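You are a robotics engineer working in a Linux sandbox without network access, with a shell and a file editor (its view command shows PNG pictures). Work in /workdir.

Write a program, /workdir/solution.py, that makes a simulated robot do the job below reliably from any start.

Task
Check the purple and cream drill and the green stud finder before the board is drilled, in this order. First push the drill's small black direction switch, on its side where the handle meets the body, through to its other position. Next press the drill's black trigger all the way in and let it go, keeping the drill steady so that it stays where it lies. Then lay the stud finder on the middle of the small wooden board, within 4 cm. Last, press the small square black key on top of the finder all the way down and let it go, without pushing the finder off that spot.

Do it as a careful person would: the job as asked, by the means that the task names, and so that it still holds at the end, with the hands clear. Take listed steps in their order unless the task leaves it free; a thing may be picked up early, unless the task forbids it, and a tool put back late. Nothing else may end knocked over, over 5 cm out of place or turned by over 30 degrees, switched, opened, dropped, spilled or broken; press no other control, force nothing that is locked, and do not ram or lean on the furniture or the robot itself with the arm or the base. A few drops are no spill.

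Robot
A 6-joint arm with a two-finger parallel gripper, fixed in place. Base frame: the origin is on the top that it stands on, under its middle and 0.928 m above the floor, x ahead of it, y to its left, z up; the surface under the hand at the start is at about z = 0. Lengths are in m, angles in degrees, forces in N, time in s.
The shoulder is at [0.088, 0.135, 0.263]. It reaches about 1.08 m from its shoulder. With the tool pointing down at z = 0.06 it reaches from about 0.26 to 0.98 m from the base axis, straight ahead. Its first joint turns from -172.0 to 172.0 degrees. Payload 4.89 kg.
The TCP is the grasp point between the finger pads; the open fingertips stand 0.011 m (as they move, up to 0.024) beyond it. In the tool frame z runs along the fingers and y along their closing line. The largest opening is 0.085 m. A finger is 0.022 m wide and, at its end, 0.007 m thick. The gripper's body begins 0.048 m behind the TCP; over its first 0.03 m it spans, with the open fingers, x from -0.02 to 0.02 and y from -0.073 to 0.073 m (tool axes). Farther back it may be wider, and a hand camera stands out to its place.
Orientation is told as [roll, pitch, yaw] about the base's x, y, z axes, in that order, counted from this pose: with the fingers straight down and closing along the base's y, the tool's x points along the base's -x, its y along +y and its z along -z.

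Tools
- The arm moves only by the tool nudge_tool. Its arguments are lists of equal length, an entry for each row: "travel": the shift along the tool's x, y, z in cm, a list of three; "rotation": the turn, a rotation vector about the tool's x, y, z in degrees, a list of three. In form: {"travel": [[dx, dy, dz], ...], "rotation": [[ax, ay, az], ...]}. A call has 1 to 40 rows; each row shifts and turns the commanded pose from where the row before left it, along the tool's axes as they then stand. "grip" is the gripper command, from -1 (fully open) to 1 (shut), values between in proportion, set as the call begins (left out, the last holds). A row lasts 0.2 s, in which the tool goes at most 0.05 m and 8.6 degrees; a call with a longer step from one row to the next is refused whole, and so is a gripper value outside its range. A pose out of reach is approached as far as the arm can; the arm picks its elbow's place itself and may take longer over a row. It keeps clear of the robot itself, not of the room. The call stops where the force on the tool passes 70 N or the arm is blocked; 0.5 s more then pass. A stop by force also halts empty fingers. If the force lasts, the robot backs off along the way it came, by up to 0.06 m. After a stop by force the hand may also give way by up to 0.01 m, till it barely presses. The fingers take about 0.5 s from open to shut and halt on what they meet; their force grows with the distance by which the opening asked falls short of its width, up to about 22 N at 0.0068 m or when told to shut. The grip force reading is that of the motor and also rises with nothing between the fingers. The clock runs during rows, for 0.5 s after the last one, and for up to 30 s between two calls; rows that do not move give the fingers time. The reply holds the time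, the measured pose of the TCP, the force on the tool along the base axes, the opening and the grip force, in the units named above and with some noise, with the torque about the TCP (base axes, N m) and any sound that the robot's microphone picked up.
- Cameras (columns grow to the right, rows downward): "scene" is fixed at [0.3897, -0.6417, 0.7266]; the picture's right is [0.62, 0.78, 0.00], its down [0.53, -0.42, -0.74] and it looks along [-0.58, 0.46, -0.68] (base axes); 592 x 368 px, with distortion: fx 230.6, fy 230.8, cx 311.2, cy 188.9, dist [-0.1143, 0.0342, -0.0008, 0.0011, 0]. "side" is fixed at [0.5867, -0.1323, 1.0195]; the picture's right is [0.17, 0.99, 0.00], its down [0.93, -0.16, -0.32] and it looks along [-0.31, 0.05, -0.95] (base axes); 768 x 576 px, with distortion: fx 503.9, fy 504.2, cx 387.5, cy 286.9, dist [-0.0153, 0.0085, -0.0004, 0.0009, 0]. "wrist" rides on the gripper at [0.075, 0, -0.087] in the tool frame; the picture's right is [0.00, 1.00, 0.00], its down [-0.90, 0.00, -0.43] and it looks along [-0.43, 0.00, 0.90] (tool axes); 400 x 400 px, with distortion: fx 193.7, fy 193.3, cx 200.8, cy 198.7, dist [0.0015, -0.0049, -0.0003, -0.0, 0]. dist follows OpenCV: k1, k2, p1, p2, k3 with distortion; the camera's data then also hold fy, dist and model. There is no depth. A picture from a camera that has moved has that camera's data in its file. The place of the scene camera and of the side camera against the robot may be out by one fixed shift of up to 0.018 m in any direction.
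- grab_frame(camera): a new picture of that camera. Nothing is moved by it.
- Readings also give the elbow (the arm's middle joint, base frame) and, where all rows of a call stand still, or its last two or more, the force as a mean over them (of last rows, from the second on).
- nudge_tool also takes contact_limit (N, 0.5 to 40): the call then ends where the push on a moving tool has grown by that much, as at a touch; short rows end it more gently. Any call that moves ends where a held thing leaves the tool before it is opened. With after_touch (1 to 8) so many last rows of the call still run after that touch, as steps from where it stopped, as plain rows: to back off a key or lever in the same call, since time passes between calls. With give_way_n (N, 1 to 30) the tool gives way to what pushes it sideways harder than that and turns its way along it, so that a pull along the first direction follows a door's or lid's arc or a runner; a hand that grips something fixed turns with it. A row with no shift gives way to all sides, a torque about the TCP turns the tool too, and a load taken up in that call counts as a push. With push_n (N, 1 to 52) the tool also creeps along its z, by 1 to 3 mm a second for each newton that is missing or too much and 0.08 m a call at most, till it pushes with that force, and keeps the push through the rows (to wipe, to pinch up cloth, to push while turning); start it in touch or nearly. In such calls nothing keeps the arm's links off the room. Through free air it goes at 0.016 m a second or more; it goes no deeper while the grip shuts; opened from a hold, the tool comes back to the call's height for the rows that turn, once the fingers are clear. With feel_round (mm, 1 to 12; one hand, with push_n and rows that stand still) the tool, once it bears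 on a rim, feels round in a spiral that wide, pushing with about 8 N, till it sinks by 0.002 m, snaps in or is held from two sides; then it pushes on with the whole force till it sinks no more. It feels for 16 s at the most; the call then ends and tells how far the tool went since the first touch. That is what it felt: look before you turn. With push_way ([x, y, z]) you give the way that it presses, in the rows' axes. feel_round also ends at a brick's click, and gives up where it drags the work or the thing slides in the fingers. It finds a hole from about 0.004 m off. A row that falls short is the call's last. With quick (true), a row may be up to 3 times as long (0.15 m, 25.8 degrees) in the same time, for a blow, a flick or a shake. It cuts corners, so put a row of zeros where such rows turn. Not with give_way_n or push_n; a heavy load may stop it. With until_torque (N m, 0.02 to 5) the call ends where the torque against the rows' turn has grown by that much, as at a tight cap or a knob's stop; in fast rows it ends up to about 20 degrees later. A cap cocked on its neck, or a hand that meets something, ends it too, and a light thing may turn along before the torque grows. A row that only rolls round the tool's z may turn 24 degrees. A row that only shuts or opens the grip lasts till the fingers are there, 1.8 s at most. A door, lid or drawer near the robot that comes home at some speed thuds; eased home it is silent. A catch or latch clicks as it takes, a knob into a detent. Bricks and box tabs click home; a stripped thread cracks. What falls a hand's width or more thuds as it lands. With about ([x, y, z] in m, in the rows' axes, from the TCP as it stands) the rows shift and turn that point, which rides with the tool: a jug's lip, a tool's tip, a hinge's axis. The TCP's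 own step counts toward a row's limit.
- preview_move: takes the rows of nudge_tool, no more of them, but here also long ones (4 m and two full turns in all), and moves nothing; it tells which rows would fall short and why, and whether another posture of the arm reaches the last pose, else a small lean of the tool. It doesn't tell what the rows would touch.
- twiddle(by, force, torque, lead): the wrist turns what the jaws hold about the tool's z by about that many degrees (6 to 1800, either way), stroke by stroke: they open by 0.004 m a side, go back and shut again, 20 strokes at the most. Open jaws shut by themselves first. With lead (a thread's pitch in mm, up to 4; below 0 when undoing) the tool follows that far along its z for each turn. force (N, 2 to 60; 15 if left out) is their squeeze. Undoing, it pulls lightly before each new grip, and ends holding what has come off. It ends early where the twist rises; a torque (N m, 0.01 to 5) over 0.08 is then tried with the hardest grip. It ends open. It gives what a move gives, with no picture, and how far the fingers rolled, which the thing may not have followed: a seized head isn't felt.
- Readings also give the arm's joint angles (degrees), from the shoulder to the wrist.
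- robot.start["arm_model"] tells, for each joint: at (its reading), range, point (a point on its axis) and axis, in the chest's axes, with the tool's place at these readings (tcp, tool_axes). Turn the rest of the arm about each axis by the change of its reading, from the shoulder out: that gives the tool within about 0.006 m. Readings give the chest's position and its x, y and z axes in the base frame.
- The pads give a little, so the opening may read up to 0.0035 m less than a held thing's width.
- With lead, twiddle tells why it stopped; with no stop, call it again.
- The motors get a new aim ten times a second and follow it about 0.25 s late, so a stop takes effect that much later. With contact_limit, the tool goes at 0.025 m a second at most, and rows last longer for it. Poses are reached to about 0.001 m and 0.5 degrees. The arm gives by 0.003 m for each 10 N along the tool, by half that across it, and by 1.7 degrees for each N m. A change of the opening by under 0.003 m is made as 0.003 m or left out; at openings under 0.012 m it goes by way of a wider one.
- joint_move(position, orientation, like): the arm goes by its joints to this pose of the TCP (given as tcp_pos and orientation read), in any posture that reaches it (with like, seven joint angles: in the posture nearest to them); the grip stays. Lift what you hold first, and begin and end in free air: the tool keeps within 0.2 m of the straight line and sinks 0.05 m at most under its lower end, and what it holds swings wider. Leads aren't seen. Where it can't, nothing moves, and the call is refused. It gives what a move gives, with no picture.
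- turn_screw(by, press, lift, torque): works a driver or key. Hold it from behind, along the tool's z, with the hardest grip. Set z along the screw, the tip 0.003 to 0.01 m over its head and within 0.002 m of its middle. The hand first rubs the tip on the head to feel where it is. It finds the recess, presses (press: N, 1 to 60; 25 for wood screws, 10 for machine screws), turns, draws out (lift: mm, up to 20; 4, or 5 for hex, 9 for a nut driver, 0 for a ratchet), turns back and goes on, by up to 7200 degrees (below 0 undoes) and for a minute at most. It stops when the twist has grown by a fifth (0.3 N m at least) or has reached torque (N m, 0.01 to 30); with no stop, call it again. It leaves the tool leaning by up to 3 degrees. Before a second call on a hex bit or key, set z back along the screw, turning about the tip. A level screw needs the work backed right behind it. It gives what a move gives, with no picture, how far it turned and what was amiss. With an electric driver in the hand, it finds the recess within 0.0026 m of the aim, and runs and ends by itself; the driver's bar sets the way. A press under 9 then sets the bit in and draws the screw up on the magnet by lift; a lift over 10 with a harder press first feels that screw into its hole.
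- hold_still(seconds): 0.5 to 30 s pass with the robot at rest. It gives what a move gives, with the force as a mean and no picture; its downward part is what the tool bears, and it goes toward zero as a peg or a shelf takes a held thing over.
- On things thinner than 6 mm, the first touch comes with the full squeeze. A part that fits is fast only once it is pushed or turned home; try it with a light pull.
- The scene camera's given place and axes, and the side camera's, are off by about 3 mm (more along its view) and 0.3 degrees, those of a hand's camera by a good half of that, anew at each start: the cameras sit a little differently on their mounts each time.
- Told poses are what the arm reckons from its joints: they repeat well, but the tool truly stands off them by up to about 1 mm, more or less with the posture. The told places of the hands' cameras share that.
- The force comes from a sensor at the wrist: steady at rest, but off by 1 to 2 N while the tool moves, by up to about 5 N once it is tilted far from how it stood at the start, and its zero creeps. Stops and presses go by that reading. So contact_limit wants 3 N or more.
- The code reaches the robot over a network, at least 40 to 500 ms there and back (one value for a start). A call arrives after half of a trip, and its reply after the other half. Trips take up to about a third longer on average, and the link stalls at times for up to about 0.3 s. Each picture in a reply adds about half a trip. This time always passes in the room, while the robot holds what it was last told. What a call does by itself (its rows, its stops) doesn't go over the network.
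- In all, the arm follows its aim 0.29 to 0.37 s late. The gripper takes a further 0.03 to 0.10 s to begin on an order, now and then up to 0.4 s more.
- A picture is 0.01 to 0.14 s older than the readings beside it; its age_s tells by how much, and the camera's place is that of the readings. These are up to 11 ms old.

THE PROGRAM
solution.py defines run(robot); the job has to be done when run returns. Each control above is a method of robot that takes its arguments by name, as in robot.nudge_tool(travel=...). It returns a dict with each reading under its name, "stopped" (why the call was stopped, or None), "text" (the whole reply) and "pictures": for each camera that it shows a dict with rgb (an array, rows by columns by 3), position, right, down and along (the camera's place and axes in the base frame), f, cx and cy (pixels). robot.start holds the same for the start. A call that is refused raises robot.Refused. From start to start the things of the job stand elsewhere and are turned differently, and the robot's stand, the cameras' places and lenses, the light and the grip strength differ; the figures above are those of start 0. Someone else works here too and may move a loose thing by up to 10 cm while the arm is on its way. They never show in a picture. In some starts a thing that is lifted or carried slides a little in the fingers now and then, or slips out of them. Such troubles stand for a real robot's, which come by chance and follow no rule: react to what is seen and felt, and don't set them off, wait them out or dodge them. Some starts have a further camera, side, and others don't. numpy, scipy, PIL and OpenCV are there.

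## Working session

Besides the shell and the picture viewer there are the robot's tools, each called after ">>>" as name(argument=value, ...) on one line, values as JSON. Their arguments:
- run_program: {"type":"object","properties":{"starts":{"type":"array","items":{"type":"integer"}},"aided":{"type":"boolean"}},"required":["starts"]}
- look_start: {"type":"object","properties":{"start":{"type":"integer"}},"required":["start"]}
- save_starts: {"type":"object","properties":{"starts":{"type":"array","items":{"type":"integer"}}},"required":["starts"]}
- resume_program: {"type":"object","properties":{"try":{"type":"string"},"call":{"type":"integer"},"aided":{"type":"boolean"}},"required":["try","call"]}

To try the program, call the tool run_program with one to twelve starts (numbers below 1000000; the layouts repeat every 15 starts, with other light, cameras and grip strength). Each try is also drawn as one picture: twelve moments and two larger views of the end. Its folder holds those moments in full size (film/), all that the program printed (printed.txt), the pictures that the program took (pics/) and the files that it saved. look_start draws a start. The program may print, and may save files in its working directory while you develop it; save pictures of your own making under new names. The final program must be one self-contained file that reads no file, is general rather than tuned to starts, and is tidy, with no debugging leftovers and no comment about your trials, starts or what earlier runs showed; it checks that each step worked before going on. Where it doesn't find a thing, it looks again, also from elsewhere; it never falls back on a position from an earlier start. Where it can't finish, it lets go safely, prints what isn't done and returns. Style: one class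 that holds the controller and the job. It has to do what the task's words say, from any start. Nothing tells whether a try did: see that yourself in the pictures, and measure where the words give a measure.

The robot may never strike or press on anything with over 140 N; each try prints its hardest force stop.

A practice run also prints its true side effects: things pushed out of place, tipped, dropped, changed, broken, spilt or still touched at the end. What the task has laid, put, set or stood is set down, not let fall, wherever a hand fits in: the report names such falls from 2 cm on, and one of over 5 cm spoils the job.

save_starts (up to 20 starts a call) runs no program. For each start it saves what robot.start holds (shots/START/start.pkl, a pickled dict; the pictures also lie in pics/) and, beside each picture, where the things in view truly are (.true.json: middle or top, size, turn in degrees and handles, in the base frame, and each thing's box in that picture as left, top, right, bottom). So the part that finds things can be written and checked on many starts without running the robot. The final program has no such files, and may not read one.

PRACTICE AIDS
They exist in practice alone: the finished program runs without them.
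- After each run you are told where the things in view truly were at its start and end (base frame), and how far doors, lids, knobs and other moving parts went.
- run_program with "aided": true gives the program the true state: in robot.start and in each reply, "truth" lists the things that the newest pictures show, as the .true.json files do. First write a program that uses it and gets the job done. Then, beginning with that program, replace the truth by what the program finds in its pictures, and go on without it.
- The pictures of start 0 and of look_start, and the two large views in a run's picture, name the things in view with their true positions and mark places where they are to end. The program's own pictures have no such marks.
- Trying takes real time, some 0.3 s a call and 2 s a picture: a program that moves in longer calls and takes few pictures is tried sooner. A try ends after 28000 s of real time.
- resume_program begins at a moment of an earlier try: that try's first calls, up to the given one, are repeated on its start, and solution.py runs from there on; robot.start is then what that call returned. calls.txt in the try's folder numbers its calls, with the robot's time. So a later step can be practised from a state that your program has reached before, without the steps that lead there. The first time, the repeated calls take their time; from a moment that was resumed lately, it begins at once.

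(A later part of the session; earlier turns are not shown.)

```bash
cd /workdir; cat src/d_job.py; cat build.sh; cat fault.py
```

```text
    # ------------------------------------------------------------------ the drill

    def face_drill(self):
        """Bring the hand to just above the drill's neck, refitting the drill on the way. Gives the last view."""
        if not self.at_drill:
            self.locate(DRILL)
            self.travel(self.places[DRILL.name] @ hand_pose((0, -0.1, TRAVEL_HEIGHT), -np.pi / 2, 0))
            drill = self.track(DRILL, self.look())
            self.grip(NECK_OPENING)
            self.move(drill @ self.tips_at(ASTRIDE_NECK, NECK_OPENING, 0.13), limit=8)
            self.at_drill = True
            self.track(DRILL, self.look())
        self.move(self.places[DRILL.name] @ self.tips_at(ASTRIDE_NECK, NECK_OPENING, 0.06), 0.02, limit=8)
        view = self.look()
        self.track(DRILL, view)
        return view

    def switch_side(self, view):
        """The side of the drill, 1 or -1 along its x, on which the black switch stands out."""
        ends = [apply(self.places[DRILL.name], SWITCH_END * (side, 1, 1)) for side in (1, -1)]
        plus, minus = self.sample(view["red"], self.project(view, np.array(ends))).mean(axis=1)
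        if abs(plus - minus) < 0.25:
            raise RuntimeError("the direction switch doesn't stand out clearly on either side")
        return 1 if plus < minus else -1

    def push_switch(self):
        """Straddle the drill's neck, and push the switch through with the inside of one finger."""
        side = self.switch_side(self.face_drill())
        self.switch_began = self.switch_began or side
        if side != self.switch_began:
            return
        tips = shifted(ASTRIDE_NECK, (side * 0.003, 0, 0))
        self.move(self.places[DRILL.name] @ self.tips_at(tips, NECK_OPENING, 0.03), 0.02, limit=8)
        drill = self.track(DRILL, self.look())
        self.move(drill @ self.tips_at(tips, NECK_OPENING), 0.005, limit=5)

        outward = side * drill[:3, 0]
        pad = (self.tool[:3, 3] - drill[:3, 3]) @ outward + self.opening / 2
        self.inch((SWITCH_OUT + 0.002 - pad) * outward)
        rest, pushed, clicked = self.force, 0.0, False
        while not clicked and pushed < SWITCH_OUT - SWITCH_IN + 0.0035 and (self.force - rest) @ outward < 8:
            self.inch(-0.0015 * (outward + 0.2 * UP))
            pushed, clicked = pushed + 0.0015, self.clicked
        self.inch((pushed + 0.004) * outward)
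        if self.switch_side(self.face_drill()) == side:
            raise RuntimeError("the direction switch did not go through")

    def press_trigger(self):
        """Press the trigger with the shut fingertips, straight at the counter, so that the drill stays put."""
        if not self.at_drill:
            self.face_drill()
        self.grip(0.0)
        self.move(self.places[DRILL.name] @ self.tips_at(OVER_TRIGGER, 0.0, 0.02), 0.02, limit=8)
        drill = self.track(DRILL, self.look())
        self.move(drill @ self.tips_at(OVER_TRIGGER, 0.0), 0.005, limit=5)
        if not self.press(drill[:3, :3] @ TRIGGER_WAY, 0.022, 10):
            raise RuntimeError("the trigger did not go all the way in")
        view = self.face_drill()
        if self.switch_side(view) == self.switch_began:
            self.done.clear()
            raise RuntimeError("the direction switch is back in its first position")

    # ------------------------------------------------------------------ the stud finder

    def come_down(self, goal, heights):
        """Descend to a pose given in the finder's axes, looking at the finder at these heights over it."""
        for height in heights:
            square = min(height, 0.03)
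            tool = shifted(self.places[FINDER.name] @ shifted(goal, square * UP), (height - square) * UP)
            self.move(tool, limit=None if height > 0.1 else 5)
            self.track(FINDER, self.look())

    def draw_out(self):
        """Slide the finder out of a cramped place, with the shut fingertips on its bare top."""
        touch = self.best_touch(BARE_TOP)
        self.grip(0.0)
        self.travel(at_height(self.places[FINDER.name] @ touch, TRAVEL_HEIGHT))
        self.come_down(touch, (0.16, 0.06, 0.02))
        self.move(shifted(self.places[FINDER.name] @ touch, 0.002 * UP), 0.005, limit=5)
        slide = self.best_slide()
        rows = [self.tool] * 4 + list(self.between(self.tool, shifted(self.tool, slide), 0.004))
        self.nudge(rows, push_n=7, push_way=(-UP @ self.tool[:3, :3]).tolist(), contact_limit=25)
        self.places[FINDER.name] = self.settled(shifted(self.places[FINDER.name], slide))
        self.locate(FINDER, BOARD)

    def take_finder(self):
        """Take the finder across its width, first making room for the hand where that is needed."""
        grasp = self.best_grasp()
        if grasp is None or any(ground_distance(bump, self.places[FINDER.name]) < 0.1 for bump in self.bumps):
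            self.draw_out()
            grasp = self.best_grasp()
        if grasp is None:
            raise RuntimeError("there is no room for the fingers beside the stud finder")
        self.grip(GRASP_OPENING)
        self.travel(at_height(self.places[FINDER.name] @ grasp, TRAVEL_HEIGHT))
        self.come_down(grasp, (0.16, 0.07, 0.03, 0.0))
        self.grip(HOLD_OPENING)
        self.held = np.linalg.inv(grasp)
        if abs(self.opening - FINDER_WIDTH) > 0.008:
            raise RuntimeError("the fingers did not close on the stud finder's sides")

    def carry_is_upset(self):
        """Look at the load and the board. Tells whether the one has slid or the other has been moved."""
        view = self.look()
        finder, share = self.fit(FINDER, self.tool @ self.held, [view], 0.012)
        if share < FINDER.enough:
            finder, share = self.fit(FINDER, finder, [view], 0.025)
        if share < FINDER.enough - 0.2 or self.opening < HOLD_OPENING + 0.005:
            raise RuntimeError("the stud finder has slipped from its hold")
        upset = not alike(finder, self.tool @ self.held, 0.004, 3.5)
        if upset:
            self.held = np.linalg.inv(self.tool) @ finder
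            if apply(np.linalg.inv(self.held), (0, 0, self.finger_tip(self.opening)))[2] > HIGHEST_HOLD:
                raise RuntimeError("the stud finder has slid to the ends of the fingers")
        before = self.places[BOARD.name]
        if distance_between(finder, before) < 0.1:
            board, share = self.find(BOARD, view)
            if share >= BOARD.enough and distance_between(board, before) < 0.12:
                self.places[BOARD.name] = board
                upset = upset or distance_between(board, before) > 0.005
        return upset

    def carry_finder(self):
        """Carry the finder, level and low, to over the board's middle; plan anew when something changes."""
        for _ in range(8):
            self.move(levelled(self.tool @ self.held, CARRY_HEIGHT) @ np.linalg.inv(self.held), 0.01)
            goal = at_height(self.best_placing(self.held, self.tool)[1], CARRY_HEIGHT)
            route = self.route(goal @ np.linalg.inv(self.held), 0.015)
            while not self.carry_is_upset():
                if len(route) == 0:
                    return
                self.feel_along(route[:6])
                route = route[6:]
        raise RuntimeError("the stud finder doesn't stay put in the fingers")

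    def set_down(self):
        """Lower the finder till it bears on what is under it, and let go of it."""
        if self.opening > HOLD_OPENING + 0.005:
            depth = apply(self.tool @ self.held, FINDER.extent)[:, 2].min() + 0.004
            self.nudge(self.between(self.tool, shifted(self.tool, -depth * UP), max(0.0015, depth / 35)),
                       contact_limit=4)
        self.places[FINDER.name], self.held = self.settled(self.tool @ self.held), None
        self.grip(np.clip(self.opening + 0.014, GRASP_OPENING, FULL_OPENING))

    def finder_on_spot(self):
        """Whether the finder was last seen lying flat on the board's middle."""
        finder, board = self.places[FINDER.name], self.places[BOARD.name]
        return alike(finder, levelled(finder, BOARD_TOP), 0.005, 4) and (
            distance_between(finder, at_height(board, BOARD_TOP)) < SPOT_TOLERANCE)

    def check_spot(self):
        """Look from straight above that the finder lies on the board's middle; if not, it is to be laid anew."""
        self.done.discard(self.lay_finder)
        self.move(at_height(self.tool, 0.22))
        view = self.look()
        self.track(FINDER, view)
        self.track(BOARD, view)
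        if not self.finder_on_spot():
            raise RuntimeError("the stud finder is not on the middle of the board")
        self.done.add(self.lay_finder)

    def lay_finder(self):
        """Lay the finder on the middle of the board, unless it is there."""
        self.locate(FINDER, BOARD)
        if self.finder_on_spot():
            self.travel(at_height(self.places[FINDER.name] @ self.best_touch(KEY_TOP), TRAVEL_HEIGHT))
        else:
            self.done.discard(self.press_key)
            self.take_finder()
            self.carry_finder()
            self.set_down()
        self.check_spot()

    def press_key(self):
        """Press the finder's key straight down with the shut fingertips."""
        self.done.discard(self.lay_finder)
        touch = self.best_touch(KEY_TOP)
        self.grip(0.0)
        self.feel_along(self.route(at_height(self.places[FINDER.name] @ touch, self.tool[2, 3]), 0.035))
        self.come_down(touch, (0.06, 0.02))
        finder = self.places[FINDER.name]
        self.move(shifted(finder @ touch, 0.003 * UP), 0.005, limit=5)
        if not self.press(-finder[:3, 2], 0.014, 7):
            raise RuntimeError("the key did not go all the way down")
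        self.done.add(self.press_key)
        self.check_spot()

    # ------------------------------------------------------------------ the job

    def withdraw(self):
        """Set down what is held, and take the hand up and clear."""
        for _ in range(3):
            try:
                if self.held is not None:
                    self.set_down()
                return self.rise()
            except (RuntimeError, self.robot.Refused) as trouble:
                print(f"Setback while withdrawing: {trouble}.")

    def run(self):
        steps = {
            self.push_switch: "push the drill's direction switch through",
            self.press_trigger: "press the drill's trigger",
            self.lay_finder: "lay the stud finder on the middle of the board",
            self.press_key: "press the stud finder's key",
        }
        for name, picture in sorted(self.robot.start["pictures"].items()):
            view = self.make_view(name, picture)
            for model in (DRILL, FINDER, BOARD):
                self.spot(model, view)
        setbacks = 0
        while len(self.done) < len(steps) and setbacks < MOST_SETBACKS:
            step = next(each for each in steps if each not in self.done)
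            try:
                step()
                self.done.add(step)
            except (RuntimeError, LookupError, self.robot.Refused) as trouble:
                print(f"Setback while trying to {steps[step]}: {trouble}.")
                setbacks += 7 if isinstance(trouble, LookupError) else 1
                self.withdraw()
        self.withdraw()
        left = [words for step, words in steps.items() if step not in self.done]
        print("Not done: " + "; ".join(left) + "." if left else "All four steps are done.")


def run(robot):
    DrillCheck(robot).run()
cd /workdir; cat src/a_head.py src/b_motion.py src/c_vision.py src/d_job.py > core.py
if [ "$1" = final ]; then cp core.py solution.py; elif [ "$1" = fault ]; then (cat core.py dev.py; echo "$2"; cat fault.py) > solution.py; else cat core.py dev.py > solution.py; fi
python3 -c "import core" && wc -l core.py && awk 'length>120{print FILENAME": "FNR}' core.py

# ---- development fault injection
import random, os
random.seed(os.urandom(8))
FAULT = dict(noside=True, kind=random.choice(KINDS), at=random.uniform(*AT), used=False)
_l('FAULT', FAULT); print('FAULT', FAULT['kind'], round(FAULT['at'], 3))
_init = DrillCheck.__init__
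def _init2(self, robot):
    if FAULT['noside']: robot.start['pictures'].pop('side', None)
    _init(self, robot)
DrillCheck.__init__ = _init2
_n = DrillCheck.nudge
def _n2(self, poses, **k):
    if FAULT['kind'] == 'drop' and not FAULT['used'] and self.held is not None and 'grip' not in k:
        for i, p in enumerate(poses):
            f = p @ self.held
            if f[2, 3] > 0.04 and np.linalg.norm((f - self.places['board'])[:2, 3]) < FAULT['at']:
                FAULT['used'] = True
                _l('DROP at', _p(f))
                _n(self, poses[:i + 1], **k)
                _n(self, [self.tool], grip=1 - 2 * 0.072 / 0.085)
                _n(self, [self.tool], grip=1 - 2 * HOLD_OPENING / 0.085)
                return 'injected: the held thing left the tool' if self.opening < 0.05 else _n(self, poses[i:], **k)
    if FAULT['kind'] == 'slide' and not FAULT['used'] and k.get('grip') == 1 - 2 * HOLD_OPENING / FULL_OPENING and self.tool[2, 3] < 0.04 and not self.at_drill:
        FAULT['used'] = True
        t0 = self.tool
        off = pose((random.uniform(-.015, .015), 0, random.uniform(-.008, -.003)), (0, np.radians(random.uniform(-15, 15)), 0))
        _l('SLIDE', _p(off))
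        _n(self, self.between(t0, t0 @ off, 0.004))
        return _n(self, [self.tool], **k)
    return _n(self, poses, **k)
DrillCheck.nudge = _n2
_bg = DrillCheck.best_grasp
def _bg2(self):
    if FAULT.get('cramp') == (FAULT['kind'] != 'drop' or FAULT['used']) == True:
        FAULT['cramp'] = False
        return None
    return _bg(self)
DrillCheck.best_grasp = _bg2
FAULT['cramp'] = globals().get('CRAMP', False)
_cf = DrillCheck.carry_finder
def _cf2(self):
    if FAULT['kind'] == 'board' and not FAULT['used']:
        FAULT['used'] = True
        b = self.places['board']
        for _ in range(200):
            n = shifted(b, random.uniform(.05, .09) * heading(random.uniform(0, 7))) @ pose((0, 0, 0), random.uniform(-.15, .15) * UP)
            c = apply(n, BOARD_FACE)
            if (c[:, 0] + c[:, 1]).max() < 0.6 and (c[:, 0] - c[:, 1]).max() < 1.07 and self.beside_drill(c).min() > 0.01 and self.beside_drill(n[:3, 3]) > 0.07: break
        _l('BOARD belief', _p(n)); self.places['board'] = n
    return _cf(self)
DrillCheck.carry_finder = _cf2
_tk = DrillCheck.track
def _tk2(self, m, v):
    r = _tk(self, m, v)
    if FAULT['kind'] == 'drill' and not FAULT['used'] and m is DRILL and random.random() < 0.4:
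        FAULT['used'] = True
        r = self.places['drill'] = shifted(r, 0.07 * heading(random.uniform(0, 7))); _l('DRILL belief', _p(r))
    return r
DrillCheck.track = _tk2
```

```bash
cd /workdir; cat runs/017_start34/printed.txt; sed -n 60,260p runs/017_start34/log.txt | cut -c1-190
```

```text
FAULT board 0.082
Setback while trying to lay the stud finder on the middle of the board: the stud finder has been moved.
Setback while trying to lay the stud finder on the middle of the board: the move was stopped: stopped in row 2: the force on the tool changed by as much as was asked; the commanded pose now lies on the row's line, as far along as the tool got.
Setback while trying to lay the stud finder on the middle of the board: the move was stopped: stopped in row 1: the force on the tool changed by as much as was asked; the commanded pose now lies on the row's line, as far along as the tool got.
Setback while trying to lay the stud finder on the middle of the board: the move was stopped: stopped in row 1: the force on the tool changed by as much as was asked; the commanded pose now lies on the row's line, as far along as the tool got.
Setback while trying to lay the stud finder on the middle of the board: the move was stopped: stopped in row 13: the force on the tool passed its limit at 70 N (the readings are from after the stop); the commanded pose is now the measured one.
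Setback while trying to lay the stud finder on the middle of the board: the move was stopped: stopped in row 1: the force on the tool changed by as much as was asked; the commanded pose now lies on the row's line, as far along as the tool got.
Setback while trying to lay the stud finder on the middle of the board: the move was stopped: stopped in row 1: the force on the tool changed by as much as was asked; the commanded pose now lies on the row's line, as far along as the tool got.
Setback while trying to lay the stud finder on the middle of the board: the move was stopped: stopped in row 2: the force on the tool changed by as much as was asked; the commanded pose now lies on the row's line, as far along as the tool got.
Setback while trying to lay the stud finder on the middle of the board: the arm fell short of its goal.
All four steps are done.
t68.2 n1 {'grip': -1.0} (0.3317 -0.1805 0.3408 y46.7 t28.2) e0.2 F [0.5, 0.6, -0.3] w0.0851 g 0.0 J7 96.9  
   route 15 to (0.3508 -0.2573 0.3800 y143.7 t22.0) over -0.034 gap 0.071
t72.1 n15 {} (0.3508 -0.2570 0.3790 y143.6 t22.1) e1.0 F [0.0, -0.5, 0.6] w0.0851 g 0.0 J7 -31.7  
   mount [ 0.0745  0.0022 -0.0849]
   find stud finder (0.4383 -0.5254 0.0000 y148.2 t0.0) 0.95 cam z 0.43
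   find board (0.6604 -0.2782 -0.0001 y69.3 t0.0) 0.98 cam z 0.43
   touch (-0.0272 -0.0013 0.0536 y-60.0 t24.0)
t74.0 n1 {'grip': 1.0} (0.3508 -0.2572 0.3799 y143.6 t22.1) e0.9 F [-0.3, -0.6, 1.0] w0.0000 g 32.8 J7 -31.5  
   route 9 to (0.4622 -0.5386 0.3400 y88.2 t24.0) over -0.002 gap 0.133
t76.5 n8 {} (0.4496 -0.5079 0.3434 y94.6 t23.5) e1.2 F [0.6, 0.4, 1.0] w0.0000 g 33.2 J7 22.6  
t78.6 n1 {'contact_limit': 8} (0.4624 -0.5383 0.3405 y88.1 t24.0) e0.6 F [0.4, 0.3, 0.8] w0.0000 g 32.5 J7 29.4  
t80.2 n4 {} (0.4619 -0.5392 0.2139 y88.1 t24.0) e0.8 F [0.6, 0.2, 1.4] w0.0000 g 33.1 J7 29.3  
   find stud finder (0.4433 -0.5269 0.0000 y147.9 t0.0) 0.87 cam z 0.26
t85.2 n3 {'contact_limit': 5} (0.4663 -0.5404 0.1130 y88.1 t24.0) e1.0 F [0.2, 0.1, 1.5] w0.0000 g 33.1 J7 29.6  
   find stud finder (0.4432 -0.5277 0.0000 y147.8 t0.0) 0.85 cam z 0.16
t87.8 n2 {'contact_limit': 5} (0.4669 -0.5416 0.0736 y87.6 t24.0) e0.5 F [0.6, 0.1, 1.2] w0.0000 g 33.0 J7 30.1  
   find stud finder (0.4431 -0.5284 0.0000 y147.8 t0.0) 0.86 cam z 0.12
t89.7 n4 {'contact_limit': 5} (0.4674 -0.5423 0.0556 y87.6 t24.0) e0.7 F [0.8, 0.0, 1.2] w0.0000 g 33.1 J7 30.1  
   SLIDE OUT [0.016 0.058 0.   ]
t94.5 n20 {'push_n': 7, 'push_way': [0.4067366430758002, -2.7755575615628914e-17, 0.913545457642601], 'contact_limit': 25} (0.4825 -0.4853 0.0541 y87.5 t24.3) e1.8 F [0.3, -2.4, 6.5] w0.0000
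t97.1 n9 {} (0.4828 -0.4847 0.3376 y87.6 t24.3) e2.5 F [0.5, 0.3, 0.2] w0.0000 g 32.9 J7 34.3  
t98.7 n1 {'grip': -1.0} (0.4827 -0.4847 0.3376 y87.5 t24.3) e0.1 F [0.5, 0.2, 0.4] w0.0851 g 0.0 J7 34.4  
   route 9 to (0.3600 -0.2409 0.3800 y146.2 t21.3) over -0.070 gap 0.119
t101.3 n9 {} (0.3594 -0.2408 0.3805 y146.7 t21.5) e0.8 F [-0.3, -0.4, 1.0] w0.0851 g 0.1 J7 -32.2  
   find stud finder (0.4551 -0.4720 0.0000 y147.1 t0.0) 0.98 cam z 0.43
   find board (0.6610 -0.2800 -0.0001 y69.4 t0.0) 0.98 cam z 0.43
   find stud finder (0.4611 -0.4797 0.0000 y147.8 t0.0) 1.00 cam z 0.72
   route 7 to (0.1880 -0.3878 0.3800 y115.9 t20.4) over 0.096 gap 0.115
t103.4 n3 {} (0.2879 -0.3061 0.3808 y130.9 t20.7) e0.6 F [0.2, 0.1, 0.8] w0.0851 g 0.1 J7 -30.8  
t109.3 n4 {'contact_limit': 8} (0.1882 -0.3882 0.3803 y115.9 t20.2) e0.5 F [0.4, 0.3, 0.9] w0.0851 g 0.0 J7 -32.0  
   find stud finder (0.4558 -0.4706 0.0000 y147.6 t0.0) 1.00 cam z 0.43
   find board (0.6623 -0.2800 -0.0001 y69.1 t0.0) 1.00 cam z 0.43
   grasp (0.0120 0.0000 0.0238 y0.0 t0.0)
t110.9 n1 {'grip': -0.7411764705882351} (0.1883 -0.3881 0.3803 y115.9 t20.2) e0.1 F [0.5, 0.1, 1.0] w0.0742 g 0.0 J7 -32.0  
   route 13 to (0.4457 -0.4642 0.3400 y147.6 t0.0) over 0.065 gap 0.106
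t115.6 n3 {'contact_limit': 8} (0.2656 -0.3327 0.3685 y115.9 t20.2) e0.4 F [-0.3, 0.1, 1.2] w0.0742 g 0.1 J7 -17.1  
t118.2 n9 {} (0.4296 -0.4429 0.3429 y143.7 t2.6) e0.5 F [-0.4, 0.1, 0.0] w0.0742 g 0.1 J7 -27.6  
t120.0 n1 {'contact_limit': 8} (0.4456 -0.4637 0.3396 y147.8 t0.1) e0.6 F [-0.4, 0.1, 0.2] w0.0742 g 0.1 J7 -30.9  
t122.0 n5 {} (0.4469 -0.4636 0.1836 y147.8 t0.3) e1.3 F [-0.1, -0.4, 0.1] w0.0742 g 0.0 J7 -30.9  
   find stud finder (0.4560 -0.4719 0.0000 y147.2 t0.0) 1.00 cam z 0.27
t126.6 n3 {'contact_limit': 5} (0.4456 -0.4651 0.0946 y147.3 t0.1) e1.0 F [-0.2, 0.1, 0.3] w0.0742 g 0.0 J7 -30.4  
   find stud finder (0.5035 -0.5042 0.0000 y148.8 t0.0) 1.00 cam z 0.18
WITHDRAW the stud finder has been moved
t129.3 n8 {} (0.4453 -0.4650 0.3399 y147.3 t0.1) e0.3 F [-0.6, -0.1, -0.6] w0.0742 g 0.0 J7 -30.4  
t130.4 n1 {'grip': -1.0} (0.4453 -0.4651 0.3397 y146.8 t0.1) e0.2 F [-0.8, -0.3, -0.3] w0.0851 g 0.1 J7 -29.9  
   route 7 to (0.3609 -0.2428 0.3800 y146.1 t22.0) over -0.034 gap 0.120
t132.7 n7 {} (0.3599 -0.2429 0.3795 y146.2 t22.3) e1.2 F [-0.4, -0.8, 0.6] w0.0851 g 0.1 J7 -31.7  
   find stud finder (0.5326 -0.5268 0.0000 y147.0 t0.0) 0.99 cam z 0.43
   find board (0.6613 -0.2802 -0.0001 y69.4 t0.0) 0.96 cam z 0.43
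   find stud finder (0.5404 -0.5346 0.0000 y147.9 t0.0) 1.00 cam z 0.72
   route 7 to (0.1996 -0.3865 0.3800 y117.3 t22.0) over 0.088 gap 0.116
t134.7 n3 {} (0.2948 -0.3035 0.3796 y128.8 t21.7) e0.6 F [0.0, -0.3, 1.1] w0.0851 g 0.1 J7 -26.8  
t140.5 n4 {'contact_limit': 8} (0.1996 -0.3860 0.3806 y117.2 t22.0) e0.8 F [0.5, 0.5, 0.9] w0.0851 g 0.0 J7 -32.4  
   find stud finder (0.5337 -0.5255 0.0000 y147.8 t0.0) 1.00 cam z 0.43
   find board (0.6615 -0.2803 -0.0001 y70.1 t0.0) 0.96 cam z 0.43
   grasp (0.0120 0.0000 0.0238 y0.0 t0.0)
t142.1 n1 {'grip': -0.7411764705882351} (0.1996 -0.3859 0.3805 y117.4 t22.1) e0.1 F [0.2, 0.1, 1.1] w0.0742 g 0.1 J7 -32.2  
   route 14 to (0.5235 -0.5191 0.3400 y147.8 t0.0) over 0.060 gap 0.133
t146.4 n3 {'contact_limit': 8} (0.2808 -0.3540 0.3708 y117.4 t22.1) e0.5 F [-0.2, -0.3, 1.0] w0.0742 g 0.0 J7 -17.0  
t149.2 n10 {} (0.5038 -0.4947 0.3431 y144.1 t2.7) e0.8 F [-0.2, -0.1, 0.1] w0.0742 g 0.1 J7 -24.2  
t151.2 n1 {'contact_limit': 8} (0.5237 -0.5186 0.3401 y147.7 t0.4) e0.6 F [-0.6, 0.1, 0.0] w0.0742 g 0.1 J7 -27.0  
t153.0 n5 {} (0.5231 -0.5189 0.1836 y147.7 t0.3) e0.5 F [-0.7, 0.0, 0.0] w0.0742 g 0.1 J7 -27.1  
   find stud finder (0.5355 -0.5266 0.0000 y147.5 t0.0) 1.00 cam z 0.27
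t157.6 n3 {'contact_limit': 5} (0.5252 -0.5201 0.0940 y147.7 t0.2) e0.3 F [-0.4, 0.0, 0.1] w0.0742 g 0.0 J7 -27.0  
   find stud finder (0.5360 -0.5268 0.0000 y147.3 t0.0) 1.00 cam z 0.18
t160.2 n2 {'contact_limit': 5} (0.5259 -0.5209 0.0542 y147.2 t0.2) e0.8 F [-0.5, 0.2, 0.5] w0.0742 g 0.0 J7 -26.5  
   find stud finder (0.5363 -0.5268 0.0000 y147.4 t0.0) 1.00 cam z 0.14
t162.5 n1 {'contact_limit': 5} (0.5265 -0.5202 0.0236 y147.2 t0.2) e0.3 F [-0.4, -0.1, 0.5] w0.0742 g 0.1 J7 -26.4  
   find stud finder (0.5365 -0.5269 0.0000 y147.3 t0.0) 0.98 cam z 0.11
t163.9 n1 {'grip': -0.08235294117647052} (0.5266 -0.5201 0.0239 y147.2 t0.3) e0.3 F [-1.1, 0.5, 2.0] w0.0611 g 40.6 J7 -26.3  
BOARD belief (0.6044 -0.2309 -0.0001 y66.6 t0.0)
t165.7 n5 {} (0.5263 -0.5198 0.0673 y147.2 t0.4) e0.7 F [-0.3, 0.2, -2.1] w0.0611 g 40.9 J7 -26.4  
   route 21 to (0.5925 -0.2323 0.0678 y-173.4 t0.0) over -0.006 gap 0.105
   upset False (0.5363 -0.5262 0.0435 y147.2 t0.4) in hand (-0.0120 -0.0000 0.0238 y-0.0 t0.0)
t168.1 n2 {'contact_limit': 8} (0.5247 -0.4992 0.0675 y152.7 t0.3) e8.2 F [-2.5, -1.4, -1.2] w0.0611 g 40.1 J7 -31.0  stopped in row 2: the force on the tool changed by as much as was asked;
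WITHDRAW the move was stopped: stopped in row 2: the force on the tool changed by as much as was asked; the commanded pose now lies on the row's line, as far along as the tool got
t170.6 n32 {'contact_limit': 4} (0.5248 -0.4993 0.0566 y152.7 t0.2) e36.7 F [-0.9, -1.0, -1.9] w0.0611 g 40.6 J7 -31.0  stopped in row 9: the force on the tool changed by as much as was aske
t171.8 n1 {'grip': np.float64(-0.7670588235294116)} (0.5254 -0.4989 0.0568 y153.2 t0.2) e0.7 F [-0.5, -0.3, -0.2] w0.0752 g 0.2 J7 -31.5  
t174.4 n9 {} (0.5246 -0.4990 0.3406 y153.2 t0.2) e1.0 F [-0.2, -0.4, -0.5] w0.0752 g 0.1 J7 -31.6  
t175.5 n1 {'grip': -1.0} (0.5246 -0.4990 0.3404 y153.2 t0.3) e0.2 F [-0.2, -0.1, -0.7] w0.0851 g 0.0 J7 -31.6  
   route 9 to (0.3651 -0.2356 0.3800 y147.2 t21.8) over -0.043 gap 0.120
t178.2 n9 {} (0.3646 -0.2362 0.3797 y147.1 t22.2) e0.8 F [-0.5, -0.5, 0.8] w0.0851 g 0.0 J7 -31.5  
   find stud finder (0.5328 -0.5042 0.0000 y150.3 t0.0) 1.00 cam z 0.43
   find board (0.6615 -0.2792 -0.0000 y69.4 t0.0) 0.98 cam z 0.43
   grasp (0.0120 0.0000 0.0238 y180.0 t0.0)
   touch (-0.0280 0.0000 0.0520 y-30.0 t0.0)
t180.4 n1 {'grip': 1.0} (0.3647 -0.2364 0.3795 y147.1 t22.0) e0.3 F [-0.5, -0.5, 0.7] w0.0000 g 32.5 J7 -31.5  
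   route 10 to (0.5572 -0.5181 0.3400 y120.3 t0.0) over -0.005 gap 0.135
t183.1 n9 {} (0.5382 -0.4896 0.3434 y122.9 t2.2) e0.7 F [-0.4, -0.1, 0.1] w0.0000 g 32.9 J7 0.1  
t185.1 n1 {'contact_limit': 8} (0.5506 -0.5079 0.3414 y122.0 t0.8) e12.2 F [-0.4, 0.5, 0.0] w0.0000 g 33.3 J7 1.1  stopped in row 1: the force on the tool changed by as much as was asked; th
WITHDRAW the move was stopped: stopped in row 1: the force on the tool changed by as much as was asked; the commanded pose now lies on the row's line, as far along as the tool got
t186.6 n1 {'grip': -1.0} (0.5482 -0.5073 0.3409 y122.5 t1.2) e2.5 F [-9.0, 3.7, -3.0] w0.0845 g 0.1 J7 0.5  
   route 10 to (0.3637 -0.2386 0.3800 y146.7 t22.0) over -0.051 gap 0.120
t189.5 n10 {} (0.3707 -0.2360 0.3830 y145.5 t21.9) e8.0 F [-0.5, -0.4, 0.6] w0.0851 g 0.1 J7 -28.5  
   find stud finder (0.5318 -0.5044 0.0000 y150.0 t0.0) 1.00 cam z 0.43
   find board (0.6602 -0.2791 -0.0000 y69.4 t0.0) 0.98 cam z 0.43
   grasp (0.0120 0.0000 0.0238 y180.0 t0.0)
   touch (-0.0280 0.0000 0.0520 y30.0 t0.0)
t191.4 n1 {'grip': 1.0} (0.3708 -0.2360 0.3830 y145.5 t21.7) e0.1 F [-0.5, -0.2, 0.7] w0.0000 g 33.0 J7 -28.4  
   route 10 to (0.5560 -0.5183 0.3400 y-180.0 t0.0) over -0.003 gap 0.141
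t194.1 n9 {} (0.5383 -0.4901 0.3432 y176.4 t2.3) e1.4 F [-0.8, -0.2, -0.2] w0.0000 g 32.8 J7 -54.1  
t195.6 n1 {'contact_limit': 8} (0.5436 -0.5002 0.3431 y177.8 t1.7) e22.2 F [-0.4, -0.1, -0.1] w0.0000 g 32.8 J7 -55.3  stopped in row 1: the force on the tool changed by as much as was asked
WITHDRAW the move was stopped: stopped in row 1: the force on the tool changed by as much as was asked; the commanded pose now lies on the row's line, as far along as the tool got
t197.2 n1 {'grip': -1.0} (0.5436 -0.5000 0.3431 y177.7 t1.5) e0.2 F [-0.4, -0.4, -0.1] w0.0851 g 0.1 J7 -55.2  
   route 10 to (0.3635 -0.2389 0.3800 y146.7 t22.0) over -0.049 gap 0.120
t200.0 n10 {} (0.3631 -0.2390 0.3795 y146.8 t22.0) e0.6 F [-0.5, -0.5, 0.9] w0.0851 g 0.0 J7 -31.7  
   find stud finder (0.5320 -0.5038 0.0000 y150.6 t0.0) 0.99 cam z 0.43
   find board (0.6609 -0.2794 -0.0000 y69.3 t0.0) 0.98 cam z 0.43
   grasp (0.0120 0.0000 0.0238 y180.0 t0.0)
   touch (-0.0318 0.0000 0.0533 y0.0 t12.0)
t202.0 n1 {'grip': 1.0} (0.3633 -0.2391 0.3804 y146.9 t21.8) e0.9 F [-0.4, -0.5, 0.7] w0.0000 g 33.5 J7 -31.7  
   route 13 to (0.5597 -0.5194 0.3400 y150.6 t12.0) over -0.016 gap 0.138
t205.5 n13 {} (0.5659 -0.4883 0.3455 y149.9 t14.4) e32.2 F [0.1, 0.3, 0.5] w0.0000 g 0.1 J7 -26.6  stopped in row 13: the force on the tool passed its limit at 70 N (the readings are from af
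WITHDRAW the move was stopped: stopped in row 13: the force on the tool passed its limit at 70 N (the readings are from after the stop); the commanded pose is now the measured one
t207.1 n1 {'grip': -1.0} (0.5661 -0.4885 0.3460 y149.9 t14.5) e0.6 F [0.0, 0.3, 0.7] w0.0851 g 0.1 J7 -26.6  
   route 10 to (0.3636 -0.2387 0.3800 y146.7 t22.0) over -0.067 gap 0.120
t209.9 n10 {} (0.3636 -0.2375 0.3802 y146.9 t22.1) e1.3 F [-0.1, -0.1, 0.7] w0.0851 g 0.1 J7 -31.1  
   find stud finder (0.5323 -0.5043 0.0000 y150.1 t0.0) 0.99 cam z 0.43
   find board (0.6611 -0.2793 -0.0001 y69.5 t0.0) 1.00 cam z 0.43
   grasp (0.0120 0.0000 0.0238 y180.0 t0.0)
   touch (-0.0280 0.0000 0.0520 y-60.0 t0.0)
t211.9 n1 {'grip': 1.0} (0.3638 -0.2380 0.3801 y146.9 t21.9) e0.5 F [0.0, -0.1, 0.7] w0.0000 g 33.1 J7 -31.1  
   route 12 to (0.5566 -0.5183 0.3400 y90.1 t0.0) over 0.004 gap 0.129
t214.9 n11 {} (0.5313 -0.4957 0.3428 y94.8 t1.8) e1.3 F [-0.7, 0.2, -0.1] w0.0000 g 32.8 J7 27.8  
t216.2 n1 {'contact_limit': 8} (0.5336 -0.4993 0.3433 y94.3 t1.4) e30.0 F [-0.5, 0.1, 0.1] w0.0000 g 32.6 J7 28.0  stopped in row 1: the force on the tool changed by as much as was asked; th
WITHDRAW the move was stopped: stopped in row 1: the force on the tool changed by as much as was asked; the commanded pose now lies on the row's line, as far along as the tool got
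t221.9 n1 {'grip': -1.0} (0.5233 -0.5001 0.3348 y93.9 t1.0) e13.4 F [-34.3, -0.8, -13.5] w0.0800 g 0.1 J7 27.9  
   route 11 to (0.3636 -0.2388 0.3800 y146.7 t22.0) over -0.035 gap 0.120
t225.0 n11 {} (0.3725 -0.2379 0.3850 y147.2 t22.6) e10.2 F [-0.2, -0.4, 0.9] w0.0851 g 0.0 J7 -30.1  
   find stud finder (0.5321 -0.5046 0.0000 y150.2 t0.0) 1.00 cam z 0.43
   find board (0.6604 -0.2793 -0.0001 y69.5 t0.0) 1.00 cam z 0.43
   grasp (0.0120 0.0000 0.0238 y180.0 t0.0)
   touch (-0.0280 0.0000 0.0520 y60.0 t0.0)
t226.8 n1 {'grip': 1.0} (0.3725 -0.2379 0.3849 y147.2 t22.6) e0.1 F [-0.3, -0.4, 1.0] w0.0000 g 32.9 J7 -30.1  
   route 13 to (0.5564 -0.5185 0.3400 y-149.8 t0.0) over 0.005 gap 0.138
t230.1 n12 {} (0.5412 -0.4883 0.3435 y-154.7 t1.7) e0.3 F [-0.4, 0.1, -0.7] w0.0000 g 33.0 J7 -82.6  
t231.8 n1 {'contact_limit': 8} (0.5483 -0.5036 0.3426 y-152.3 t1.1) e17.2 F [-2.7, 4.3, 1.6] w0.0000 g 32.7 J7 -84.9  stopped in row 1: the force on the tool changed by as much as was asked;
t233.6 n5 {} (0.5434 -0.4954 0.3466 y-152.4 t0.9) e0.7 F [-0.2, -0.6, 0.0] w0.0000 g 32.6 J7 -84.8  
WITHDRAW the move was stopped: stopped in row 1: the force on the tool changed by as much as was asked; the commanded pose now lies on the row's line, as far along as the tool got
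t235.2 n1 {'grip': -1.0} (0.5434 -0.4954 0.3464 y-152.4 t0.9) e0.2 F [-0.3, -0.6, -0.2] w0.0851 g 0.1 J7 -84.8  
   route 12 to (0.3635 -0.2390 0.3800 y146.7 t22.0) over -0.033 gap 0.120
t238.4 n12 {} (0.3643 -0.2388 0.3792 y146.7 t22.1) e1.1 F [0.0, -0.3, 0.5] w0.0851 g 0.2 J7 -31.5  
   find stud finder (0.5322 -0.5042 0.0000 y150.1 t0.0) 1.00 cam z 0.43
   find board (0.6611 -0.2791 -0.0001 y69.5 t0.0) 0.96 cam z 0.43
   grasp (0.0120 0.0000 0.0238 y180.0 t0.0)
   touch (-0.0280 0.0000 0.0520 y-75.0 t0.0)
t240.2 n1 {'grip': 1.0} (0.3641 -0.2392 0.3791 y146.8 t21.9) e0.5 F [-0.4, -0.1, 0.7] w0.0000 g 32.8 J7 -31.6  
   route 16 to (0.5564 -0.5182 0.3400 y75.1 t0.0) over 0.008 gap 0.128
t243.7 n13 {} (0.5376 -0.4550 0.3628 y79.8 t1.9) e2.4 F [-0.4, 0.4, -0.1] w0.0000 g 32.7 J7 45.4  
t245.4 n3 {'contact_limit': 8} (0.5475 -0.4655 0.3607 y76.9 t0.6) e57.3 F [-0.7, 0.2, -0.3] w0.0000 g 33.6 J7 48.1  stopped in row 2: the force on the tool changed by as much as was asked; t
WITHDRAW the move was stopped: stopped in row 2: the force on the tool changed by as much as was asked; the commanded pose now lies on the row's line, as far along as the tool got
t251.2 n1 {'grip': -1.0} (0.5397 -0.4605 0.3527 y77.4 t0.7) e12.2 F [-29.8, 17.9, -13.4] w0.0800 g 0.0 J7 47.4  
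   route 13 to (0.3636 -0.2387 0.3800 y146.7 t22.0) over -0.061 gap 0.120
t254.6 n13 {} (0.3737 -0.2420 0.3859 y146.3 t22.6) e12.1 F [-0.5, -0.5, 0.7] w0.0851 g 0.1 J7 -29.2  
WITHDRAW the arm fell short of its goal
t255.6 n1 {'grip': -1.0} (0.3737 -0.2421 0.3856 y146.2 t22.4) e0.3 F [-0.4, -0.4, 0.8] w0.0851 g 0.1 J7 -29.1  
   route 1 to (0.3636 -0.2387 0.3800 y146.7 t22.0) over -0.120 gap 0.120
t256.6 n1 {} (0.3635 -0.2388 0.3800 y146.6 t22.0) e0.2 F [-0.5, -0.3, 1.1] w0.0851 g 0.0 J7 -31.4  
   find stud finder (0.5316 -0.5039 0.0000 y150.3 t0.0) 0.98 cam z 0.43
   find board (0.6602 -0.2791 -0.0001 y69.4 t0.0) 0.98 cam z 0.43
   grasp (0.0120 0.0000 0.0238 y180.0 t0.0)
   touch (-0.0280 0.0000 0.0520 y-75.0 t0.0)
t258.6 n1 {'grip': 1.0} (0.3636 -0.2388 0.3800 y146.6 t22.0) e0.1 F [-0.5, -0.2, 1.3] w0.0000 g 33.1 J7 -31.3  
   route 18 to (0.5560 -0.5177 0.3400 y75.3 t0.0) over 0.007 gap 0.126
t263.0 n17 {} (0.5321 -0.5024 0.3455 y75.4 t0.2) e0.7 F [-0.9, 0.3, -0.2] w0.0000 g 32.6 J7 46.5  
t264.9 n1 {'contact_limit': 8} (0.5560 -0.5174 0.3393 y75.4 t0.2) e0.8 F [-0.9, -0.2, -0.6] w0.0000 g 33.2 J7 47.6  
t266.5 n4 {} (0.5558 -0.5182 0.2127 y75.4 t0.3) e0.9 F [-0.4, 0.2, 0.0] w0.0000 g 33.1 J7 47.7  
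   find stud finder (0.5361 -0.5044 0.0000 y150.3 t0.0) 0.89 cam z 0.30
t271.6 n3 {'contact_limit': 5} (0.5608 -0.5180 0.1119 y75.3 t0.2) e0.5 F [-0.5, -0.2, -0.3] w0.0000 g 33.3 J7 47.9  
   find stud finder (0.5362 -0.5043 0.0000 y149.9 t0.0) 0.74 cam z 0.20
t274.2 n2 {'contact_limit': 5} (0.5599 -0.5187 0.0722 y74.8 t0.3) e0.6 F [-0.3, -0.4, 0.1] w0.0000 g 33.0 J7 48.4  
   find stud finder (0.5366 -0.5046 0.0000 y149.9 t0.0) 0.76 cam z 0.16
t276.1 n4 {'contact_limit': 5} (0.5604 -0.5196 0.0546 y74.8 t0.2) e1.2 F [-0.6, 0.1, -0.3] w0.0000 g 32.9 J7 48.5  
   SLIDE OUT [-0.052  0.03   0.   ]
t281.0 n20 {'push_n': 7, 'push_way': [-4.336808689942018e-19, 0.003490651415223732, 0.9999939076577903], 'contact_limit': 25} (0.5109 -0.4889 0.0517 y75.0 t0.1) e3.9 F [2.2, -0.9, 7.0] w0.00
t283.6 n9 {} (0.5102 -0.4899 0.3368 y75.0 t0.0) e3.4 F [0.1, -0.2, -0.7] w0.0000 g 32.3 J7 46.0  
t285.2 n1 {'grip': -1.0} (0.5103 -0.4900 0.3364 y75.0 t0.1) e0.4 F [-0.5, -0.1, -0.4] w0.0851 g 0.1 J7 46.0  
   route 14 to (0.3633 -0.2392 0.3800 y146.6 t22.0) over -0.055 gap 0.120
t288.9 n14 {} (0.3641 -0.2383 0.3797 y146.6 t22.0) e1.2 F [-0.5, -0.4, 0.9] w0.0851 g 0.0 J7 -31.0  
   find stud finder (0.4830 -0.4735 0.0000 y150.6 t0.0) 0.99 cam z 0.43
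   find board (0.6606 -0.2799 -0.0001 y69.4 t0.0) 0.96 cam z 0.43
   grasp (0.0120 0.0000 0.0238 y0.0 t0.0)
t290.5 n1 {'grip': -0.7411764705882351} (0.3642 -0.2385 0.3798 y146.6 t21.9) e0.2 F [-0.4, -0.5, 0.8] w0.0742 g 0.0 J7 -31.0  
   route 8 to (0.4725 -0.4676 0.3400 y150.6 t0.0) over -0.026 gap 0.133
t293.0 n8 {} (0.4723 -0.4677 0.3412 y150.5 t0.1) e1.2 F [-0.9, 0.3, 0.1] w0.0742 g 0.0 J7 -31.6  
t294.7 n5 {} (0.4715 -0.4679 0.1831 y150.4 t0.2) e1.3 F [-0.8, -0.1, 0.2] w0.0742 g 0.0 J7 -31.6  
   find stud finder (0.4851 -0.4736 0.0000 y150.8 t0.0) 1.00 cam z 0.27
t299.3 n3 {'contact_limit': 5} (0.4739 -0.4678 0.0941 y151.0 t0.4) e0.8 F [-1.0, 0.1, 0.4] w0.0742 g 0.0 J7 -31.7  
   find stud finder (0.4856 -0.4739 0.0000 y150.9 t0.0) 1.00 cam z 0.18
t302.0 n2 {'contact_limit': 5} (0.4755 -0.4681 0.0537 y151.0 t0.4) e0.3 F [-0.9, -0.3, 0.2] w0.0742 g 0.0 J7 -31.8  
   find stud finder (0.4860 -0.4737 0.0000 y150.8 t0.0) 1.00 cam z 0.14
t304.2 n1 {'contact_limit': 5} (0.4757 -0.4684 0.0235 y151.0 t0.1) e0.6 F [-0.7, -0.2, 0.3] w0.0742 g 0.0 J7 -31.8  
   find stud finder (0.4860 -0.4738 0.0000 y150.7 t0.0) 0.96 cam z 0.11
t305.6 n1 {'grip': -0.08235294117647052} (0.4757 -0.4684 0.0239 y150.9 t0.1) e0.4 F [-0.3, -0.3, 0.5] w0.0611 g 40.5 J7 -31.8  
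t307.4 n5 {} (0.4752 -0.4675 0.0679 y151.0 t0.1) e1.1 F [-0.5, -0.1, -1.9] w0.0611 g 40.3 J7 -31.8  
   route 17 to (0.6388 -0.2819 0.0678 y-170.6 t0.0) over 0.003 gap 0.142
   upset False (0.4858 -0.4733 0.0442 y151.0 t0.1) in hand (-0.0120 -0.0000 0.0238 y-0.0 t0.0)
t309.8 n6 {} (0.5293 -0.4030 0.0677 y170.9 t0.2) e0.6 F [-0.7, 0.0, -1.7] w0.0608 g 40.4 J7 -44.0  
   upset True (0.5373 -0.4041 0.0417 y170.6 t3.3) in hand (-0.0082 0.0002 0.0260 y0.2 t3.2)
t311.0 n1 {} (0.5283 -0.4034 0.0695 y170.8 t3.1) e0.8 F [-0.7, -0.2, -1.6] w0.0608 g 40.7 J7 -44.9  
   route 12 to (0.6412 -0.2817 0.0695 y-170.3 t3.2) over 0.003 gap 0.127
```

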